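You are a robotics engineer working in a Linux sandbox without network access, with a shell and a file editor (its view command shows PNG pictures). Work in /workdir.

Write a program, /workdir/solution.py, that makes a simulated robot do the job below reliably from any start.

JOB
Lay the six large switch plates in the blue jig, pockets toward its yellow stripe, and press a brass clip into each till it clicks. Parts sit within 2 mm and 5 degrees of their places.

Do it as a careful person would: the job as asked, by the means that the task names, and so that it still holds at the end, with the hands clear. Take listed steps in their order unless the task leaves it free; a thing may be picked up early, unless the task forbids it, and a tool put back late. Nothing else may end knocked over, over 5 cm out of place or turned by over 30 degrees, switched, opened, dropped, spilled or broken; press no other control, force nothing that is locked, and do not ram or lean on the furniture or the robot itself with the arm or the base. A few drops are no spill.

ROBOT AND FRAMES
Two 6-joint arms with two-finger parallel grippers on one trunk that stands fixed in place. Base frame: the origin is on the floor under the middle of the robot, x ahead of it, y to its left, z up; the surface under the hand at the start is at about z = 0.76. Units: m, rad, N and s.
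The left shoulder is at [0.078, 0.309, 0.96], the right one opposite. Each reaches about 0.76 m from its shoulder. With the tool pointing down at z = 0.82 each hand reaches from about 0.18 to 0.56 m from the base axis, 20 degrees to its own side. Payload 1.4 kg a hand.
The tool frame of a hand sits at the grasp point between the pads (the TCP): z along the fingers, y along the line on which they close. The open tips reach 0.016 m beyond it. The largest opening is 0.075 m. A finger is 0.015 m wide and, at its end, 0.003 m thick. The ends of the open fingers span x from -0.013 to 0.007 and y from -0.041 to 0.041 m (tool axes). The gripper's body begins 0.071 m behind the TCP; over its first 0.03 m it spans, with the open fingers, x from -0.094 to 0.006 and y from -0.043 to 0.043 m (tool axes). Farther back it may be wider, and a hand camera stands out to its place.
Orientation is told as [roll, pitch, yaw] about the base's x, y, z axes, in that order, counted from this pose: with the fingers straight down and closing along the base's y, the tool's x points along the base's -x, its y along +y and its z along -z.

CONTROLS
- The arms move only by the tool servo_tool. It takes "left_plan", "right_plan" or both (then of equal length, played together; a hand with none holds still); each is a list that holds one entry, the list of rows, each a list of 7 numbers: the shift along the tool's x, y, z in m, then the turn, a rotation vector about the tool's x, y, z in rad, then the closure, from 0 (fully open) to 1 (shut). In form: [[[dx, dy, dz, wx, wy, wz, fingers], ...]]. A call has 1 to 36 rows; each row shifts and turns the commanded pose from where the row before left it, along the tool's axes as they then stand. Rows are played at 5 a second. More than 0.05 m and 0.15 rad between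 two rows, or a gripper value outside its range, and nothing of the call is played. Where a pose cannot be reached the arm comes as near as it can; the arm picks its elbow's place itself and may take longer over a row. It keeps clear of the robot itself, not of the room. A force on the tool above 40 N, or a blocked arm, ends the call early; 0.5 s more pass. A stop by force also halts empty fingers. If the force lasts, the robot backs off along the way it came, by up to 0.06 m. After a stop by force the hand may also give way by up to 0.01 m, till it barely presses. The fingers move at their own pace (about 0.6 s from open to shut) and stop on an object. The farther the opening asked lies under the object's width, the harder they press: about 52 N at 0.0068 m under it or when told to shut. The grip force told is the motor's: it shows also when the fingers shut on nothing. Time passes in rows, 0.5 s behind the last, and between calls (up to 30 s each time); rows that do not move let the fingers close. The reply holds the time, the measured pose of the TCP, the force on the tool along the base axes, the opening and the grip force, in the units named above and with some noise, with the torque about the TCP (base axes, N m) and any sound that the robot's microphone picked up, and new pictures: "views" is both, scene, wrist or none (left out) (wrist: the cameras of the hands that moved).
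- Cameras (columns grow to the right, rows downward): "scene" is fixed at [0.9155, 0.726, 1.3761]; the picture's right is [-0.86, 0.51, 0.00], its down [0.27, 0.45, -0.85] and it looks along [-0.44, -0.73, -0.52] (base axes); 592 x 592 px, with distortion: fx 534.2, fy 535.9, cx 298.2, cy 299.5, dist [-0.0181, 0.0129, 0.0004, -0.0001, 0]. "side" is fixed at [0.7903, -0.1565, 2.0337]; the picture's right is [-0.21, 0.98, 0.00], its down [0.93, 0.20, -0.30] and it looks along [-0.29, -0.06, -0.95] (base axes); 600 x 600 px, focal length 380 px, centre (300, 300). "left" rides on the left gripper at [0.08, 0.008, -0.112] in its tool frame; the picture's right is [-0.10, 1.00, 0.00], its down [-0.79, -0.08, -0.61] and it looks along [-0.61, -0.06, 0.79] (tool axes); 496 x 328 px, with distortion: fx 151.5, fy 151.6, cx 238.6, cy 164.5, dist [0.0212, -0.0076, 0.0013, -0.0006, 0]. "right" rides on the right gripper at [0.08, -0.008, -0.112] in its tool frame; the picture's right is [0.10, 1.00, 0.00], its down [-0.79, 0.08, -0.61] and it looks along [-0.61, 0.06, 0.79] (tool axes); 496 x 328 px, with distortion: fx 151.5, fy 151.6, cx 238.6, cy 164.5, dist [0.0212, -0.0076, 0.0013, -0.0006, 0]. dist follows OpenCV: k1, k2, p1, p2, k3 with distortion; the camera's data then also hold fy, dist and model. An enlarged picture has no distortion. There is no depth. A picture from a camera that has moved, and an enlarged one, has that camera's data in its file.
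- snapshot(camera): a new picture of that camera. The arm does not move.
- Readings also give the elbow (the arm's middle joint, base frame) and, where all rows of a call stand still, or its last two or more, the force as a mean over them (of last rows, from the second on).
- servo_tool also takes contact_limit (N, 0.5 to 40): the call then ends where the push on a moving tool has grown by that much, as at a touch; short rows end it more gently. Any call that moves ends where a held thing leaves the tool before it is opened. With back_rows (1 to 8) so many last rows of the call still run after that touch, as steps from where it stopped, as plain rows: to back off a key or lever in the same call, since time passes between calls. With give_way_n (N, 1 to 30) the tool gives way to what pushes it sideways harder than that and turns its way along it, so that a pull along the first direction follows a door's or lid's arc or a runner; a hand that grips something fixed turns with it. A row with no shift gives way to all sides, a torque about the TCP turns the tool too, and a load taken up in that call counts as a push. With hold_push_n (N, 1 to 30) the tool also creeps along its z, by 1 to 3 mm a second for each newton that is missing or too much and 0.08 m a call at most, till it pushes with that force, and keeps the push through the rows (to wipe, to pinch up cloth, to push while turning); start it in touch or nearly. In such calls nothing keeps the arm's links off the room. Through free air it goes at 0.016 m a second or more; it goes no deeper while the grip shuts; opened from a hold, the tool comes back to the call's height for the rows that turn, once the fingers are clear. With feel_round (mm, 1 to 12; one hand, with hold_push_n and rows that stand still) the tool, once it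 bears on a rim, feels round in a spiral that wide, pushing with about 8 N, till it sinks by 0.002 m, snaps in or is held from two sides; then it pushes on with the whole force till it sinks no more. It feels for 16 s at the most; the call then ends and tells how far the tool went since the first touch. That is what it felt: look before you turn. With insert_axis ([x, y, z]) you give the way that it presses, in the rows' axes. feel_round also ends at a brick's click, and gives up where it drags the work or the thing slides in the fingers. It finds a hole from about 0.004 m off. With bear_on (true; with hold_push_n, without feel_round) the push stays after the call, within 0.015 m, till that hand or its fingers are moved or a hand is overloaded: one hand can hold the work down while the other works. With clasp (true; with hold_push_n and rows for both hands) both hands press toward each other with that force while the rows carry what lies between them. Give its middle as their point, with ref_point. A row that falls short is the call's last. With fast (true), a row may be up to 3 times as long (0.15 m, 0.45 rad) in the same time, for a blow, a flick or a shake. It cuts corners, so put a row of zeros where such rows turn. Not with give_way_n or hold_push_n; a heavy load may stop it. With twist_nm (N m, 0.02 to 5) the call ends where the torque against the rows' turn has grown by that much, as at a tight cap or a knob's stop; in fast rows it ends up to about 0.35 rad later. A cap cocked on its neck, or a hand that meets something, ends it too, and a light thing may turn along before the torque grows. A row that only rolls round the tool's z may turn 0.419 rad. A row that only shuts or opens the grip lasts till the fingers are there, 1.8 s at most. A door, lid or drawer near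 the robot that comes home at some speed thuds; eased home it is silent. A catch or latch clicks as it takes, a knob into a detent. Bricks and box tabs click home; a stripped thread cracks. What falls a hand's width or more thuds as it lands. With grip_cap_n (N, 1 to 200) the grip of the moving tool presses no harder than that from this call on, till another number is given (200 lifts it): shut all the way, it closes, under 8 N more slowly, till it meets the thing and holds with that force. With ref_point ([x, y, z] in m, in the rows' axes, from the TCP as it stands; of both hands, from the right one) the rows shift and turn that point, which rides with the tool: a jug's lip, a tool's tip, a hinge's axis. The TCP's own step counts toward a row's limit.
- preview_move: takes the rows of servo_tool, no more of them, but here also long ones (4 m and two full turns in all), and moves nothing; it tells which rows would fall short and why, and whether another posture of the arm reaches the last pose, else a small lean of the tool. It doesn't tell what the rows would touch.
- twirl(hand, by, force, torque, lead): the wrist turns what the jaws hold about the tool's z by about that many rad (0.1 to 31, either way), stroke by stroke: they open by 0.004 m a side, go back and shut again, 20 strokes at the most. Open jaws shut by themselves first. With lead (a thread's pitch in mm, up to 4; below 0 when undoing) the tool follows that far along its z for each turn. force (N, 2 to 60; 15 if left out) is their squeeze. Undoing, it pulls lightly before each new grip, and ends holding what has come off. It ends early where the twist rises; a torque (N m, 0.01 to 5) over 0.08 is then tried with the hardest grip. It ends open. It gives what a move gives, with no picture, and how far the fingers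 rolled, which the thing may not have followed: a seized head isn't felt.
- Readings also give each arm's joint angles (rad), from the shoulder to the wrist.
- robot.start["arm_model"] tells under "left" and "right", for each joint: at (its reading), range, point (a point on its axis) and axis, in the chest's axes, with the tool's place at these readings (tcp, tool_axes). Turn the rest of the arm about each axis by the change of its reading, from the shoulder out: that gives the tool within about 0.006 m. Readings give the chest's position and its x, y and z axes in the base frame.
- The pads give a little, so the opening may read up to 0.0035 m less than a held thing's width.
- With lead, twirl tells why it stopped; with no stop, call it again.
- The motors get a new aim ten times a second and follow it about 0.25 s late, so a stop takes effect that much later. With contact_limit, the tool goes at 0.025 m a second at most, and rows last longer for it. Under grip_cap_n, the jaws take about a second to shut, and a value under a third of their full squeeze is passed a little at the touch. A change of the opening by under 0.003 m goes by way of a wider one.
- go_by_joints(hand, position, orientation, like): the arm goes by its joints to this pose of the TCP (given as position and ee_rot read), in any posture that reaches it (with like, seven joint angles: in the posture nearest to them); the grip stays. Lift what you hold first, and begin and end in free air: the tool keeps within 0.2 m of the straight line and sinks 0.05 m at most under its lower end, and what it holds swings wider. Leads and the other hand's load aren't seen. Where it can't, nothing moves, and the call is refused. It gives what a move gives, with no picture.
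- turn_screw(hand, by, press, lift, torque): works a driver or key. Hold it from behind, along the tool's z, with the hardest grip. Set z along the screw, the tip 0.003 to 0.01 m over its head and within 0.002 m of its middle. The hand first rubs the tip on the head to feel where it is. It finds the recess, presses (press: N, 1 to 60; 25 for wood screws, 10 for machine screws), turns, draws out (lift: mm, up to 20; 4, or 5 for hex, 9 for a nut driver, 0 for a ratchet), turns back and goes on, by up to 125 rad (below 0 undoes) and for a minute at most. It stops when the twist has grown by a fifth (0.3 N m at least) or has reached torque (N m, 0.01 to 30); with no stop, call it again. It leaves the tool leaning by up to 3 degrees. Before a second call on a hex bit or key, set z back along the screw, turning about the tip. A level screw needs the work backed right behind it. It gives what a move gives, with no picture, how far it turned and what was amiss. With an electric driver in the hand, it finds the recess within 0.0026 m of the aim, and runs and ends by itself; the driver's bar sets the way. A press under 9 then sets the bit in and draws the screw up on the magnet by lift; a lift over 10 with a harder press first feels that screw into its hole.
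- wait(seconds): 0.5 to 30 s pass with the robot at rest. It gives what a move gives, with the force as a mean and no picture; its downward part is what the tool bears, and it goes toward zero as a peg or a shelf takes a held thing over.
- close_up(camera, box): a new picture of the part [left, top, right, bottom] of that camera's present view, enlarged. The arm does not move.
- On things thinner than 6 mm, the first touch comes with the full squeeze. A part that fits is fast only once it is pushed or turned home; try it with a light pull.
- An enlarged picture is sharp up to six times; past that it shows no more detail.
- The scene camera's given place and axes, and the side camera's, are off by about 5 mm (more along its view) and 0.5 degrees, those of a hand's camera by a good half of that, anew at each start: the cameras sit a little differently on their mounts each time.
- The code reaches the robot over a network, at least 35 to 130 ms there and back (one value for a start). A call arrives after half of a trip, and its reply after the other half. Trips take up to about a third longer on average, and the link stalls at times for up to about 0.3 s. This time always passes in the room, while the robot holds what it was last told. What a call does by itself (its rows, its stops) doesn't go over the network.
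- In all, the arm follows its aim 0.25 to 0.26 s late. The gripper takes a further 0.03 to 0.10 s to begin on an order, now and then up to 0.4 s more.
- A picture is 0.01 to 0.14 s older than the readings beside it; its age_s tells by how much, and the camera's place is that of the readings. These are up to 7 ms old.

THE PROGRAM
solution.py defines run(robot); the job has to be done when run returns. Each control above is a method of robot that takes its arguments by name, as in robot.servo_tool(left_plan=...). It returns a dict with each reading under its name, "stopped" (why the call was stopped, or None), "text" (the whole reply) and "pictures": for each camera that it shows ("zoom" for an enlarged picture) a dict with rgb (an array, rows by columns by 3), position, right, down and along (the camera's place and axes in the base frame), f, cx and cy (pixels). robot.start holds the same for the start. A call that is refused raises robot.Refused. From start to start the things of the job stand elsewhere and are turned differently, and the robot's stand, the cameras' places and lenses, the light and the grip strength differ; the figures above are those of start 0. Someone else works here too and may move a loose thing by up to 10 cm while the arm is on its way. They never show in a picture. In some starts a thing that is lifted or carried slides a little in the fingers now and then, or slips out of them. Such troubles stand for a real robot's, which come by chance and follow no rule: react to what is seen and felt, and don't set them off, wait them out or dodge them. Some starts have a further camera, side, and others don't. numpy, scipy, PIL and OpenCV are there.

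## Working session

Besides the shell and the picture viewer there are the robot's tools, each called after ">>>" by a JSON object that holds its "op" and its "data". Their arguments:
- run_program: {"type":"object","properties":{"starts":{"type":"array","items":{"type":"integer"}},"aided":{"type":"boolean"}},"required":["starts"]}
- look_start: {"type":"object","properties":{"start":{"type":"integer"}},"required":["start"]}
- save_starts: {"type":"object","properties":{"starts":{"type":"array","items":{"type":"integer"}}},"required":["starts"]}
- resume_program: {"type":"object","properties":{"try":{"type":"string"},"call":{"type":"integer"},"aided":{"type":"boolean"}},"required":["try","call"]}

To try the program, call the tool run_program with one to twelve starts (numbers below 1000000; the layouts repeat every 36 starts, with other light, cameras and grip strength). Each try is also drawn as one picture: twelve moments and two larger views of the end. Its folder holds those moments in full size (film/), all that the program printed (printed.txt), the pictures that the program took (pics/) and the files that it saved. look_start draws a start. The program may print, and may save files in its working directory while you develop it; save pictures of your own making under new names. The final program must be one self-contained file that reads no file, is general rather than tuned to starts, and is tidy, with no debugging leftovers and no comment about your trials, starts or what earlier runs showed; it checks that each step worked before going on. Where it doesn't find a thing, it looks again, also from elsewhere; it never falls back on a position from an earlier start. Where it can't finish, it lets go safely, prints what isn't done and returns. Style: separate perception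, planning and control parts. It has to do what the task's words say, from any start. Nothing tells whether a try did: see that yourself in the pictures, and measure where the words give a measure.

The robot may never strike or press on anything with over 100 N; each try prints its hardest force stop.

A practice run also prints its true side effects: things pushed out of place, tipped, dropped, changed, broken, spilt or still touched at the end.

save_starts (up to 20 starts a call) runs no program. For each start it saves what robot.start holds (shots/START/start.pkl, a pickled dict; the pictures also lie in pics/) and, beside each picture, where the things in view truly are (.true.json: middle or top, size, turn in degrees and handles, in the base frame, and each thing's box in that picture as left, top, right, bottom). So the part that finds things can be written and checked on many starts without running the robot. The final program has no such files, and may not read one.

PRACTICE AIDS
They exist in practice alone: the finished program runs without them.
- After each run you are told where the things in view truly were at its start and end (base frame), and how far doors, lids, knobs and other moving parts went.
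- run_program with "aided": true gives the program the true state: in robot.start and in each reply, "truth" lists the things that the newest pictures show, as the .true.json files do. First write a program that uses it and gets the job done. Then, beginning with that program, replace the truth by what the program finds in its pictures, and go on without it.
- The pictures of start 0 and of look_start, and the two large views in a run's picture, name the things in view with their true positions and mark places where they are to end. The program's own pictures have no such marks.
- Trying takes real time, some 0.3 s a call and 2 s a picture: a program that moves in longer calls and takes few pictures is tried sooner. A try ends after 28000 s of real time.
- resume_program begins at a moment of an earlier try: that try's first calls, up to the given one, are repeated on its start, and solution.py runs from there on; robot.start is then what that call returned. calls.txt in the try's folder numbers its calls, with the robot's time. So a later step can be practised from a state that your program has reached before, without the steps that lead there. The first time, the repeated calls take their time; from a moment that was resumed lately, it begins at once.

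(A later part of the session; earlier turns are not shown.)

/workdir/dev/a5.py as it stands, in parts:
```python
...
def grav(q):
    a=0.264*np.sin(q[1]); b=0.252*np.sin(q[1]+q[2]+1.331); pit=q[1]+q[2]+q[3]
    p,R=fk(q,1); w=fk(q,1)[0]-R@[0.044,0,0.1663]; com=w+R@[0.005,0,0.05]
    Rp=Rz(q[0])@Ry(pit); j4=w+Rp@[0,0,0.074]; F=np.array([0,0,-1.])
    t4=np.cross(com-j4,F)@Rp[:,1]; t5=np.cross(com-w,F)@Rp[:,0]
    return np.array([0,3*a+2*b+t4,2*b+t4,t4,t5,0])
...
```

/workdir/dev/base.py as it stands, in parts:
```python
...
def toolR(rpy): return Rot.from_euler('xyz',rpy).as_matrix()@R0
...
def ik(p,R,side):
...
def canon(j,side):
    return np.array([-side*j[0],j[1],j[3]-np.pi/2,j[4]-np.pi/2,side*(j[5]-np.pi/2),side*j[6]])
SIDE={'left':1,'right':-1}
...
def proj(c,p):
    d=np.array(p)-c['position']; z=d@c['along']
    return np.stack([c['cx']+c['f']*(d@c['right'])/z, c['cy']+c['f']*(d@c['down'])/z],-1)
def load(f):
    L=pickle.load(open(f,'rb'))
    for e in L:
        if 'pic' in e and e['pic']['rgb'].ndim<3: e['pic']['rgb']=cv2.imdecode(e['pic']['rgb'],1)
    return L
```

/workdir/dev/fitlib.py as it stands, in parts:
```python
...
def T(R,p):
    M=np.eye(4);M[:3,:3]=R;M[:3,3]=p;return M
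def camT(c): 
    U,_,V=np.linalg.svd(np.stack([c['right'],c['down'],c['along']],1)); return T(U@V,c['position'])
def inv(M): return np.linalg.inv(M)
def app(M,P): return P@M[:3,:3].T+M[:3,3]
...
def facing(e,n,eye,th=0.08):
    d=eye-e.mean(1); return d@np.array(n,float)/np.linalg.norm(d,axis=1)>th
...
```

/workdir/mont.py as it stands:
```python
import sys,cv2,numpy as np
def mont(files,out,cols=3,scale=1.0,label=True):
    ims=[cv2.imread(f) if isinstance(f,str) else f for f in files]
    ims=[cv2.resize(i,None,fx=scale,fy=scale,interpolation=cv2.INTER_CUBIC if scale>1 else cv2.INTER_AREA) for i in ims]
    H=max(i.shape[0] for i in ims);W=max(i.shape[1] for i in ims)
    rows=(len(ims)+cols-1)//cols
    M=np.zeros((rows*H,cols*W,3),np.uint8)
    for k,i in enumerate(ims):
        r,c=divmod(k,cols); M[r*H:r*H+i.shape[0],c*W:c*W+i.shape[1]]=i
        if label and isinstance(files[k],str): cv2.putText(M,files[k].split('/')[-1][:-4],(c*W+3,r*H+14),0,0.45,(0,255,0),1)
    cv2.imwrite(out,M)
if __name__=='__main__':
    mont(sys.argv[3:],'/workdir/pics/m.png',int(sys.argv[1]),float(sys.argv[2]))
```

```bash
cd /workdir; cat > /tmp/v.py <<'E'
exec(open('/workdir/dev/fitlib.py').read())
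exec(open('/workdir/dev/a5.py').read().split('for s in res')[0].split('\n',2)[2])
L=load('dev/cal0.pkl'); e=[e for e in L if 'pic' in e][3]; print({k:v for k,v in e['pic'].items() if k!='rgb'}); print({k:v for k,v in e['r'].items() if k!='text'})
st=pickle.load(open('shots/0/start.pkl','rb')); print({k:v for k,v in st['pictures']['left'].items() if k!='rgb'}); print(st.keys())
for s in(0,5,11,17):
  L=load(f'dev/cal{s}.pkl')
  for h,sd in SIDE.items():
    prev=None; rows=[]
    for e in L:
        if e.get('h')==h:
            qc=ik(*e['cmd'],sd); qm=canon(e['r'][h+'_joint angles'],sd)
            if qc is not None and prev is not None and abs(qc-qm).max()<0.08: rows.append((qc-qm,qm-prev,grav(qm)))
            prev=qm
    E,D,G=map(np.array,zip(*rows)); o=''
    for j in range(6):
        m=abs(D[:,j])>0.03; A=np.stack([np.ones(m.sum()),np.sign(D[m,j]),G[m,j]],1); x=np.linalg.lstsq(A,E[m,j],rcond=None)[0]
        o+=' | %.0f %.1f %.0f (%.1f)'%(*(x*1e3),np.std(E[m,j]-A@x)*1e3)
    print(s,h[0],len(E),o,G.mean(0).round(2))
TR=pickle.load(open('dev/truth.pkl','rb'))
J={0:-.05,1:.1,2:-.1,3:0,4:.1,5:.05,6:0,7:-.05,8:0,9:.1,10:-.1,11:.1,12:.05,13:.05,14:-.1,15:.05,16:0,17:.05,18:-.1,19:0,20:-.05,21:0,22:-.1,23:.05,24:0,25:-.05,26:0,27:0,28:-.05,29:.1,30:-.05,31:.1,32:.1,33:0,34:.05,35:-.05}
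for n in('large','brass'):
    P=np.array([np.array(t['centre'][:2])-[0.445 if s in(2,7,13,15,34) else 0.395,J[s]] for s in TR for t in TR[s] if n in t['name']]); print(n,np.percentile(P,[0,5,50,95,100],axis=0).T)
E
python3 /tmp/v.py
```

```text
{'position': array([0.9155, 0.726 , 1.3761]), 'right': array([-0.8577,  0.5142,  0.    ]), 'down': array([ 0.2696,  0.4497, -0.8515]), 'along': array([-0.4378, -0.7303, -0.5244]), 'f': 3199.1, 'cx': 21.1, 'cy': 128.4, 'age_s': 0.027}
{'stopped': None, 't': 0.0, 'left_position': [0.2819, 0.4371, 1.0186], 'left_ee_rot': [0.004, -0.002, 0.004], 'left_force': [0.0, -0.1, -0.3], 'left_torque': [0.02, -0.03, 0.0], 'left_opening': 0.0749, 'left_gripper_force': 0.1, 'left_joint angles': [-0.475, 0.11, 0.0, 1.557, 1.473, 1.573, -0.473], 'left_elbow': [0.1024, 0.3226, 1.2222], 'right_position': [0.3382, -0.2049, 0.9767], 'right_ee_rot': [0.016, -0.012, 0.0], 'right_force': [-0.8, -0.6, -0.3], 'right_torque': [0.02, -0.01, 0.02], 'right_opening': 0.0752, 'right_gripper_force': 0.2, 'right_joint angles': [0.281, 0.229, 0.0, 1.581, 1.316, 1.56, 0.281], 'right_elbow': [0.1393, -0.28, 1.2146], 'chest position': [0.0, -0.0001, 0.96], 'chest axes': [[1.0, 0.0, 0.0], [0.0, 1.0, 0.0], [0.0, 0.0, 1.0]], 'arm_model': {'left': {'at': [-0.47525, 0.10943, 0.0, 1.55701, 1.47236, 1.57254, -0.47229], 'range': [[-2.58309, 3.01942], [-1.53589, 2.05949], [0.0, 0.0], [0.03491, 3.05433], [-1.53589, 1.53589], [0.03491, 3.10669], [-2.05949, 2.05949]], 'point': [[0.06, 0.3, -0.0409], [0.0778, 0.3091, 0.0], [0.0778, 0.3091, 0.0], [0.1034, 0.3223, 0.2624], [0.3254, 0.4365, 0.2988], [0.3607, 0.4547, 0.2249], [0.3256, 0.4367, 0.1895]], 'axis': [[0.0, 0.0, -1.0], [-0.4575, 0.8892, 0.0], [0.0, 0.0, 0.0], [-0.4575, 0.8892, 0.0], [-0.4575, 0.8892, 0.0], [0.8892, 0.4575,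 0.0029], [-0.0017, -0.0029, 1.0]], 'slides': [False, False, False, False, False, False, False], 'tcp': [0.2818, 0.437, 0.0584], 'tool_axes': [[-1.0, -0.0029, -0.0017], [-0.0029, 1.0, 0.0029], [0.0017, 0.0029, -1.0]]}, 'right': {'at': [0.28117, 0.22864, 0.0, 1.58092, 1.31598, 1.5598, 0.28117], 'range': [[-2.58309, 3.01942], [-1.53589, 2.05949], [0.0, 0.0], [0.03491, 3.05433], [-1.53589, 1.53589], [0.03491, 3.10669], [-2.05949, 2.05949]], 'point': [[0.06, -0.3, -0.0409], [0.0792, -0.2944, 0.0], [0.0792, -0.2944, 0.0], [0.1367, -0.2778, 0.2571], [0.379, -0.2078, 0.2575], [0.4181, -0.1966, 0.1841], [0.3806, -0.207, 0.1482]], 'axis': [[0.0, 0.0, 1.0], [-0.2774, 0.9607, 0.0], [0.0, 0.0, 0.0], [-0.2774, 0.9607, 0.0], [-0.2774, 0.9607, 0.0], [-0.9606, -0.2774, -0.0161], [0.0124, 0.015, -0.9998]], 'slides': [False, False, False, False, False, False, False], 'tcp': [0.3382, -0.205, 0.0167], 'tool_axes': [[-0.9999, 0.0001, -0.0124], [-0.0001, 0.9999, 0.015], [0.0124, 0.015, -0.9998]]}}}
{'position': array([0.2007, 0.4447, 1.1297]), 'right': array([0.096 , 0.9954, 0.0032]), 'down': array([ 0.7857, -0.0777,  0.6138]), 'along': array([ 0.6112, -0.0564, -0.7895]), 'f': 151.5, 'cx': 238.6, 'cy': 164.5, 'fy': 151.6, 'dist': array([ 0.0212, -0.0076,  0.0013, -0.0006,  0.    ]), 'model': 'radial', 'age_s': 0.029}
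dict_keys(['stopped', 'text', 't', 'left_position', 'left_ee_rot', 'left_force', 'left_torque', 'left_opening', 'left_gripper_force', 'left_joint angles', 'left_elbow', 'right_position', 'right_ee_rot', 'right_force', 'right_torque', 'right_opening', 'right_gripper_force', 'right_joint angles', 'right_elbow', 'chest position', 'chest axes', 'pictures', 'arm_model'])
0 l 17  | 1 3.3 0 (1.0) | -11 18.4 13 (3.7) | 66 11.3 -152 (6.7) | 5 11.3 -3 (5.1) | -0 10.5 208 (1.9) | -0 7.3 0 (2.3) [ 0.    1.03  0.49 -0.    0.    0.  ]
0 r 21  | -1 3.1 0 (2.9) | -7 15.3 5 (3.4) | -173 11.0 354 (10.6) | 3 6.7 -10 (20.8) | 3 8.7 -106 (3.2) | 1 5.5 0 (4.5) [ 0.    1.    0.49 -0.   -0.    0.  ]
5 l 2  | -1 1.1 0 (2.0) | 5 5.2 5 (0.0) | -4 3.8 -2 (0.0) | 1 8.5 -0 (0.0) | -1 10.8 -0 (0.0) | -2 5.6 0 (0.0) [0.   1.01 0.49 0.   0.   0.  ]
5 r 23  | 2 4.4 0 (2.9) | -88 12.9 86 (5.1) | -27 9.6 46 (15.5) | 4 13.5 -405 (17.8) | -0 9.1 -6 (2.3) | 0 7.4 0 (3.1) [ 0.    1.06  0.49 -0.   -0.01  0.  ]
11 l 17  | 18 3.9 0 (2.8) | 33 14.1 -3 (9.6) | 117 2.8 -365 (12.4) | 54 6.1 337 (9.0) | -12 8.4 -55 (6.1) | -41 7.8 0 (4.4) [ 0.    0.92  0.47 -0.01  0.    0.  ]
11 r 22  | 3 4.8 0 (1.4) | -3 16.6 0 (4.7) | 62 6.5 -120 (7.1) | -3 6.2 -48 (5.8) | -1 11.4 158 (1.9) | 0 6.7 0 (2.8) [ 0.    1.09  0.49 -0.   -0.    0.  ]
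17 l 10  | -2 1.9 0 (2.9) | 39 27.3 -30 (5.8) | -4 22.3 -32 (8.4) | 9 14.9 33 (5.7) | 0 10.6 68 (1.5) | 2 5.7 0 (3.0) [0.   1.03 0.49 0.   0.01 0.  ]
17 r 10  | 2 3.3 0 (1.7) | -191 -13.7 191 (23.6) | -239 -15.0 461 (30.9) | 11 -15.1 -658 (19.2) | 7 5.4 401 (9.1) | 13 10.4 0 (17.3) [ 0.    1.07  0.49 -0.   -0.    0.  ]
large [[ 0.032   0.038   0.122   0.2372  0.322 ]
 [-0.51   -0.4565 -0.2725 -0.0622 -0.027 ]]
brass [[-0.142  -0.0778  0.109   0.2297  0.282 ]
 [-0.192  -0.0737  0.226   0.3665  0.433 ]]
```

```bash
cd /workdir; cat > /tmp/v.py <<'E'
exec(open('/workdir/dev/fitlib.py').read())
L=load('runs/009_start2/log.pkl'); ims=[]
prof=[(0.016,0.003,-0.0045),(0.008,0.0048,-0.013),(-0.010,0.010,-0.030),(-0.046,0.038,-0.065),(-0.072,0.038,-0.09)]
P=[e for e in L if e['tag'] in('fing','fingwide') and 'pic' in e]
for e in [P[i] for i in(2,4,5,6,7,15)]:
    c=e['pic'];h=e['cam'];r=e['r']; Tt=T(toolR(r[h+'_ee_rot']),r[h+'_position']); w=r[h+'_opening']
    im=cv2.resize(np.clip(c['rgb'][...,::-1]**0.6*9.2,0,255).astype(np.uint8),None,fx=1.5,fy=1.5)
    for s in(1,-1):
        for pts in ([[0.007,s*(w/2+t),z] for z,t,b in prof],[[0.007,s*w/2,z] for z,t,b in prof],[[b,s*w/2,z] for z,t,b in prof]):
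            u=proj(c,app(Tt,np.array(pts)))*1.5; cv2.polylines(im,[u.astype(np.int32)],False,(0,0,255),1)
    ims.append(im)
print(inv(Tt)@camT(c), c['f'],c['cx'],c['cy'])
mont(ims,'pics/m.png',2,1)
E
python3 /tmp/v.py
```

```text
[[ 0.0986 -0.7863 -0.6099  0.0806]
 [ 0.9951  0.0776  0.0608 -0.007 ]
 [-0.0005 -0.6129  0.7902 -0.1112]
 [ 0.      0.      0.      1.    ]] 312.1 244.7 112.1
```

View /workdir/pics/m.png

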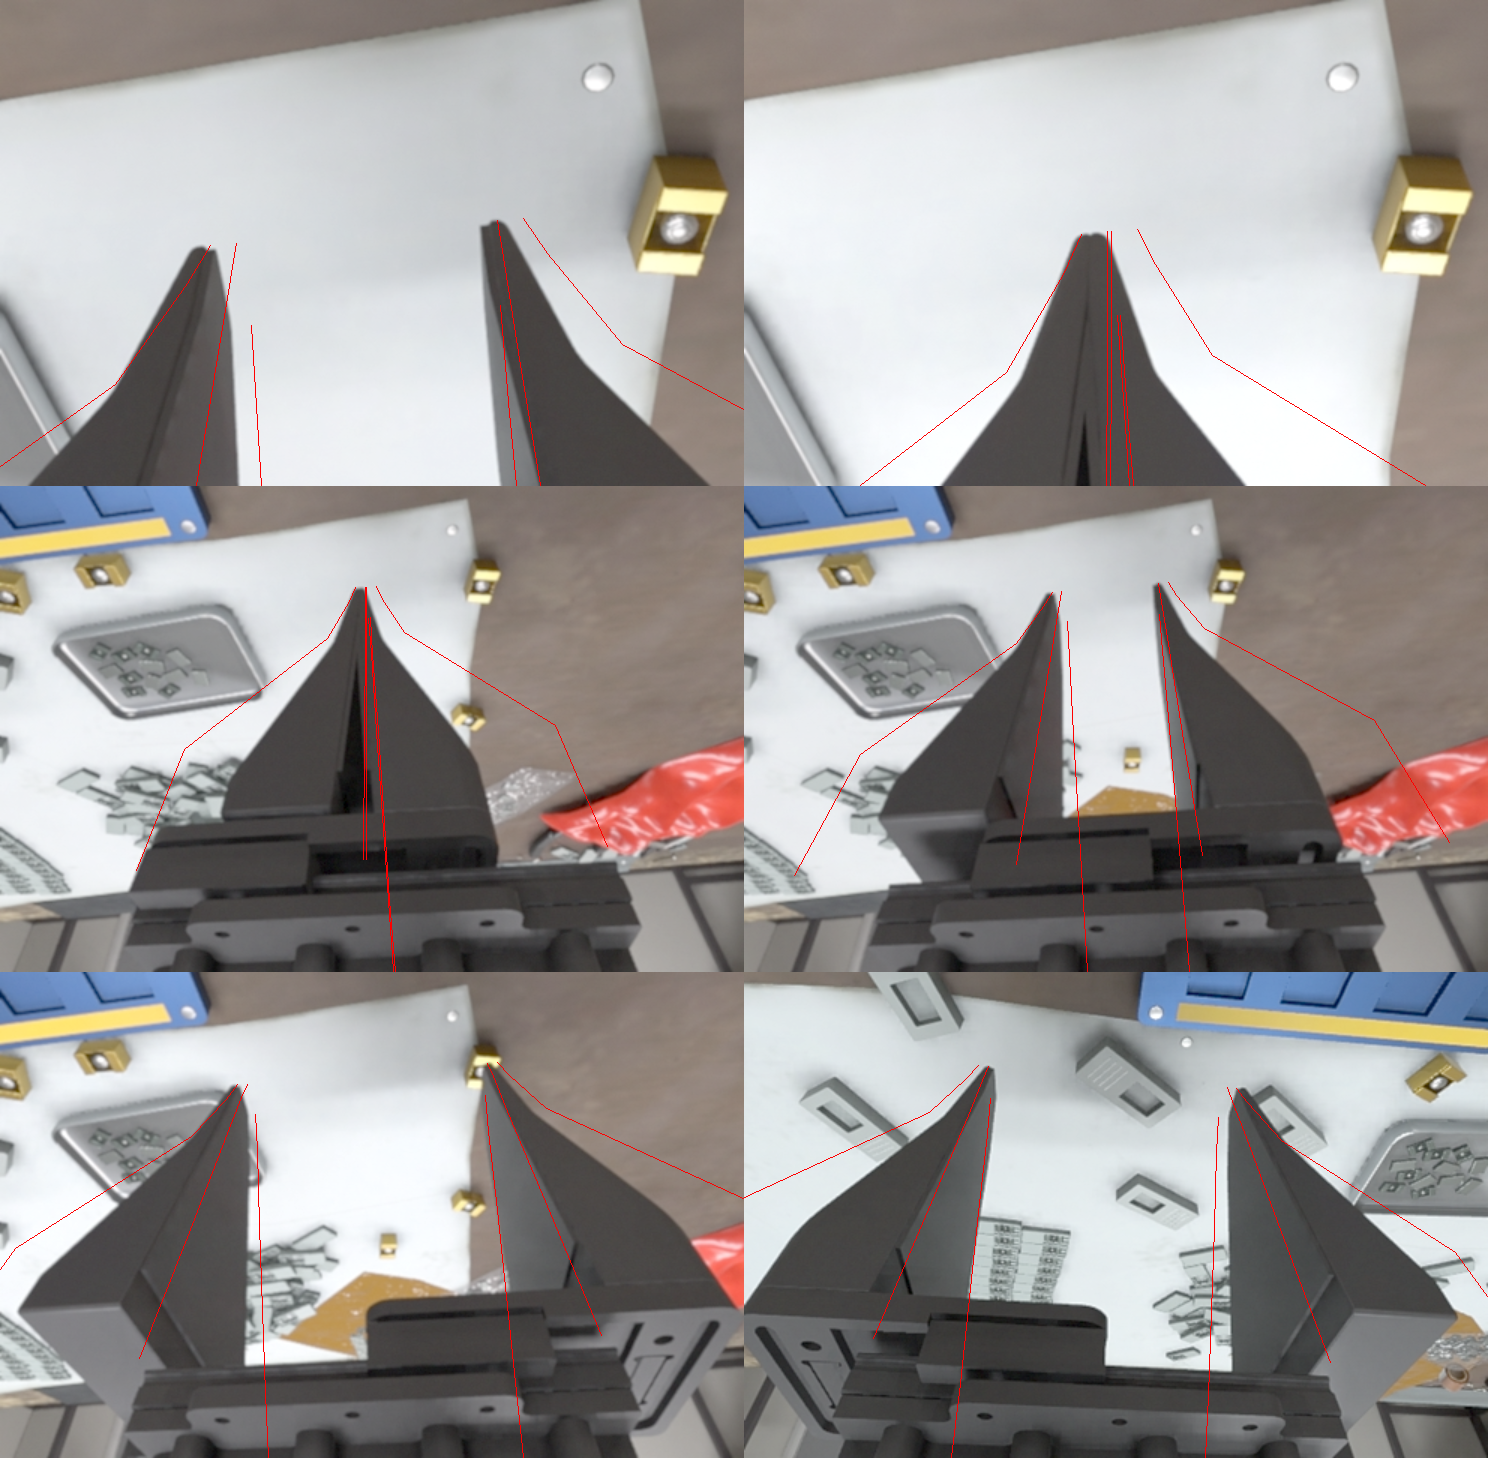

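```bash
mkdir -p /workdir/src; cd /workdir/src
cat > a_head.py <<'E'
"""Lay six switch plates in the blue jig and click a brass clip into each.

The file has five parts: geometry and the arm model, perception, planning,
control of one arm, and the job itself.  Poses are 4 x 4 matrices in the base
frame.  A part's frame has its origin in the middle of its foot and x along its
length (on a plate: toward the pocket).  The jig's frame has its origin in the
middle of its top face and x toward the stripe.
"""
import itertools
from dataclasses import dataclass, field

import cv2
import numpy as np
from scipy.optimize import least_squares
from scipy.spatial.transform import Rotation

MM = 1e-3
DEG = np.pi / 180
TABLE_Z = 0.76


class Setback(Exception):
    """A step did not work; the job looks again and carries on."""


# ======================================================================
# Geometry and the arm model
# ======================================================================

def rot_x(angle):
    c, s = np.cos(angle), np.sin(angle)
    return np.array([[1, 0, 0], [0, c, -s], [0, s, c]])


def rot_y(angle):
    c, s = np.cos(angle), np.sin(angle)
    return np.array([[c, 0, s], [0, 1, 0], [-s, 0, c]])


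def rot_z(angle):
    c, s = np.cos(angle), np.sin(angle)
    return np.array([[c, -s, 0], [s, c, 0], [0, 0, 1]])


def make_pose(position=(0, 0, 0), rotation=np.eye(3)):
    pose = np.eye(4)
    pose[:3, :3], pose[:3, 3] = rotation, position
    return pose


def inverse(pose):
    return make_pose(-pose[:3, :3].T @ pose[:3, 3], pose[:3, :3].T)


def carry(pose, points):
    """Points given in the frame `pose`, expressed in its parent frame."""
    return np.asarray(points, float) @ pose[:3, :3].T + pose[:3, 3]


def nudged(pose, step):
    """The pose after a shift and a turn (six numbers) along its own axes."""
    step = np.asarray(step, float)
    return pose @ make_pose(step[:3], Rotation.from_rotvec(step[3:]).as_matrix())


def step_between(a, b):
    """The six numbers that nudge pose a into pose b."""
    change = inverse(a) @ b
    return np.r_[change[:3, 3], Rotation.from_matrix(change[:3, :3]).as_rotvec()]


def raised(pose, height):
    return make_pose((0, 0, height)) @ pose


def yaw_of(pose):
    return np.arctan2(pose[1, 0], pose[0, 0])


def lean_of(pose):
    return np.arccos(np.clip(pose[2, 2], -1, 1))


def wrapped(angle, period=2 * np.pi):
    return (angle + period / 2) % period - period / 2


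def distance(a, b):
    """Horizontal distance between two poses."""
    return np.hypot(*(a[:2, 3] - b[:2, 3]))


def box_corners(half_x, half_y, bottom, top):
    return np.array(list(itertools.product((-half_x, half_x), (-half_y, half_y), (bottom, top))))


POINTING_DOWN = np.diag([-1.0, 1.0, -1.0])
TIP_Z = 16 * MM
TIP_FRONT, TIP_BACK = 7 * MM, -4.5 * MM
FULL_OPENING = 75 * MM

# Sections of a finger along the tool's z: (z, thickness, x of its back edge).
FINGER_SECTIONS = np.array([(16, 3, -4.5), (8, 4, -13), (-12, 7, -30), (-48, 24, -65), (-72, 26, -90)]) * MM


def hand_rotation(yaw, tilt=0.0, roll=0.0):
    """Tool axes for a hand that faces `yaw` and whose fingers lean forward by `tilt`."""
    return rot_z(yaw) @ rot_y(-tilt) @ rot_x(roll) @ POINTING_DOWN


class ArmModel:
    """Kinematics of one arm.

    The joints are base, shoulder, elbow, wrist pitch, wrist roll and spin; at
    zero the upper arm is upright and the tool points down.  `nominal` is the
    pose that the motors report, `actual` the one that calibration expects.
    """

    RADIAL, UPPER, FORE, WRIST = 0.02, 0.264, np.array([0.245, 0, 0.06]), 0.074
    TOOL = np.array([-0.044, 0, -0.1663])
    LOWER_LIMITS = np.array([-2.0, -1.0, -1.13, -2.6, -1.4, -1.98])
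    UPPER_LIMITS = np.array([2.0, 1.95, 1.2, -0.07, 1.4, 1.98])

    # Errors: joint offsets, camera mount, sag per unit of load, and backlash.
    TYPICAL = np.r_[np.zeros(12), 0, 0.010, 0.005, 0.17, 0.15, 0, -0.0022, -0.001, 0, -0.001, -0.002, -0.001]
    SPREAD = np.r_[0.01, 0.02, 0.02, 0.05, 0.04, 0.04, [3 * MM] * 3, [0.005] * 3,
                   1e-4, 0.005, 0.008, 0.05, 0.08, 1e-4, [0.0012] * 6]

    def __init__(self, side, mount):
        self.side = side
        self.base = np.array([0.06, 0.3 * side, 0.96])
        self.stated_mount = mount
        self.errors = self.TYPICAL.copy()

    @property
    def mount(self):
        """The camera's pose in the tool frame."""
        return nudged(self.stated_mount, self.errors[6:12])

    def nominal(self, q):
        turn = rot_z(q[0])
        place = self.base + turn @ (self.RADIAL, 0, 0)
        for angle, link in zip(q[1:4], ((0, 0, self.UPPER), self.FORE, (0, 0, -self.WRIST))):
            turn = turn @ rot_y(angle)
            place = place + turn @ link
        turn = turn @ rot_x(q[4]) @ rot_z(q[5])
        return make_pose(place + turn @ self.TOOL, turn @ POINTING_DOWN)

    def solve(self, pose):
        """Joints with this nominal pose; beyond reach, those of the stretched arm."""
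        turn = pose[:3, :3] @ POINTING_DOWN
        wrist = pose[:3, 3] - turn @ self.TOOL - self.base
        base = np.arctan2(wrist[1], wrist[0])
        hand = rot_z(-base) @ turn
        pitch = np.arctan2(hand[0, 2], hand[2, 2])
        out = np.hypot(wrist[0], wrist[1]) - self.RADIAL + self.WRIST * np.sin(pitch)
        up = wrist[2] + self.WRIST * np.cos(pitch)
        a, b = self.UPPER, np.linalg.norm(self.FORE)
        bend = np.arccos(np.clip((out ** 2 + up ** 2 - a ** 2 - b ** 2) / (2 * a * b), -1, 1))
        shoulder = np.arctan2(out, up) - np.arctan2(b * np.sin(bend), a + b * np.cos(bend))
        elbow = bend - np.arctan2(self.FORE[0], self.FORE[2])
        return np.array([base, shoulder, elbow, pitch - shoulder - elbow,
                         -np.arcsin(hand[1, 2]), np.arctan2(hand[1, 0], hand[1, 1])])

    def loads(self, q):
        """Rough gravity torque on each joint, in kg m."""
        pitch = rot_y(q[1] + q[2] + q[3])
        hand = pitch @ rot_x(q[4]) @ rot_z(q[5]) @ (-0.005, 0, -0.05)
        wrist = hand[0] - self.WRIST * pitch[0, 2]
        fore = 2 * (rot_y(q[1] + q[2]) @ self.FORE)[0] + wrist
        return np.array([0, 3 * self.UPPER * np.sin(q[1]) + fore, fore, wrist, -hand[1] * pitch[2, 2], 0])

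    def deviation(self, q, play):
        return self.errors[:6] + self.errors[12:18] * self.loads(q) + self.errors[18:] * play

    def actual(self, q, play=0.0):
        """`play` tells for each joint which way it moved last, from -1 to 1."""
        return self.nominal(q + self.deviation(q, play))

    def motors(self, pose, play=0.0):
        """Motor angles that put the tool at this actual pose."""
        true = self.solve(pose)
        return true - self.deviation(true - self.errors[:6], play) if np.any(play) else true - self.deviation(
            true - self.errors[:6], 0.0)

    def slack(self, pose):
        """How far (rad) the tightest joint is inside its limits; below 0 if out of reach."""
        q = self.motors(pose)
        room = np.minimum(q - self.LOWER_LIMITS, self.UPPER_LIMITS - q)
        return min(room.min(), self.solve(pose)[2] - self.LOWER_LIMITS[2])

    def bearing(self, point):
        return np.arctan2(point[1] - self.base[1], point[0] - self.base[0])
E
python3 - <<'E'
import re
s=open('a_head.py').read()
s=s.replace('''        return true - self.deviation(true - self.errors[:6], play) if np.any(play) else true - self.deviation(
            true - self.errors[:6], 0.0)
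''','''        return true - self.deviation(true - self.deviation(true, play), play)
''')
open('a_head.py','w').write(s)
E
cat > b_see.py <<'E'


# ======================================================================
# Perception
# ======================================================================

def line_edges(start, end, pieces, trim, normal=(0, 0, 1), facing=0.0):
    """Pieces of a straight edge that shows where its face is turned toward the camera."""
    start, end = np.array(start, float), np.array(end, float)
    along = (end - start) / np.linalg.norm(end - start)
    stops = np.linspace(start + along * trim, end - along * trim, pieces + 1)
    return [np.r_[a, b, normal, facing] for a, b in zip(stops, stops[1:])]


def rectangle_edges(x0, x1, half_y, z, pieces, trim, walls=0, facing=0.0, y=0.0):
    """Edges of a level rectangle; `walls` is 1 or -1 where they border an outer or inner wall."""
    corners = [(x1, y - half_y, z), (x1, y + half_y, z), (x0, y + half_y, z), (x0, y - half_y, z)]
    outward = np.array([(1, 0, 0), (0, 1, 0), (-1, 0, 0), (0, -1, 0)])
    edges = []
    for i in range(4):
        normal = walls * outward[i] if walls else (0, 0, 1)
        edges += line_edges(corners[i], corners[(i + 1) % 4], pieces[1 - i % 2], trim, normal, facing)
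    return edges


@dataclass(eq=False)
class Kind:
    """A kind of part.  Each row of `edges` is start, end, face normal and least facing."""
    name: str
    size: np.ndarray
    period: float
    edges: np.ndarray
    seat_depth: float

    @property
    def corners(self):
        return box_corners(self.size[0] / 2, self.size[1] / 2, 0, self.size[2])

    @property
    def top_edges(self):
        return self.edges[self.edges[:, 8] == 1]


def plate_edges():
    return MM * np.array(
        rectangle_edges(-28, 28, 12.5, 10, (8, 4), 2)
        + rectangle_edges(-27.5, 27.5, 12.3, 0, (8, 4), 2, walls=1, facing=0.15)
        + rectangle_edges(-1.4, 20.7, 7.1, 10, (4, 3), 1))


def clip_edges():
    edges = rectangle_edges(5, 10.5, 6.5, 12, (2, 4), 0.6) + rectangle_edges(-10.5, -5, 6.5, 12, (2, 4), 0.6)
    edges += rectangle_edges(-10.5, 10.5, 6.5, 0, (6, 4), 1, walls=1, facing=0.1)
    for sx, sy in itertools.product((-1, 1), repeat=2):
        for normal in ((sx, 0, 0), (0, sy, 0)):
            edges += line_edges((sx * 10.5, sy * 6.5, 0), (sx * 10.5, sy * 6.5, 11), 2, 1, normal, 0.1)
    return MM * np.array(edges)
E
echo
```

```text
(no output)
```

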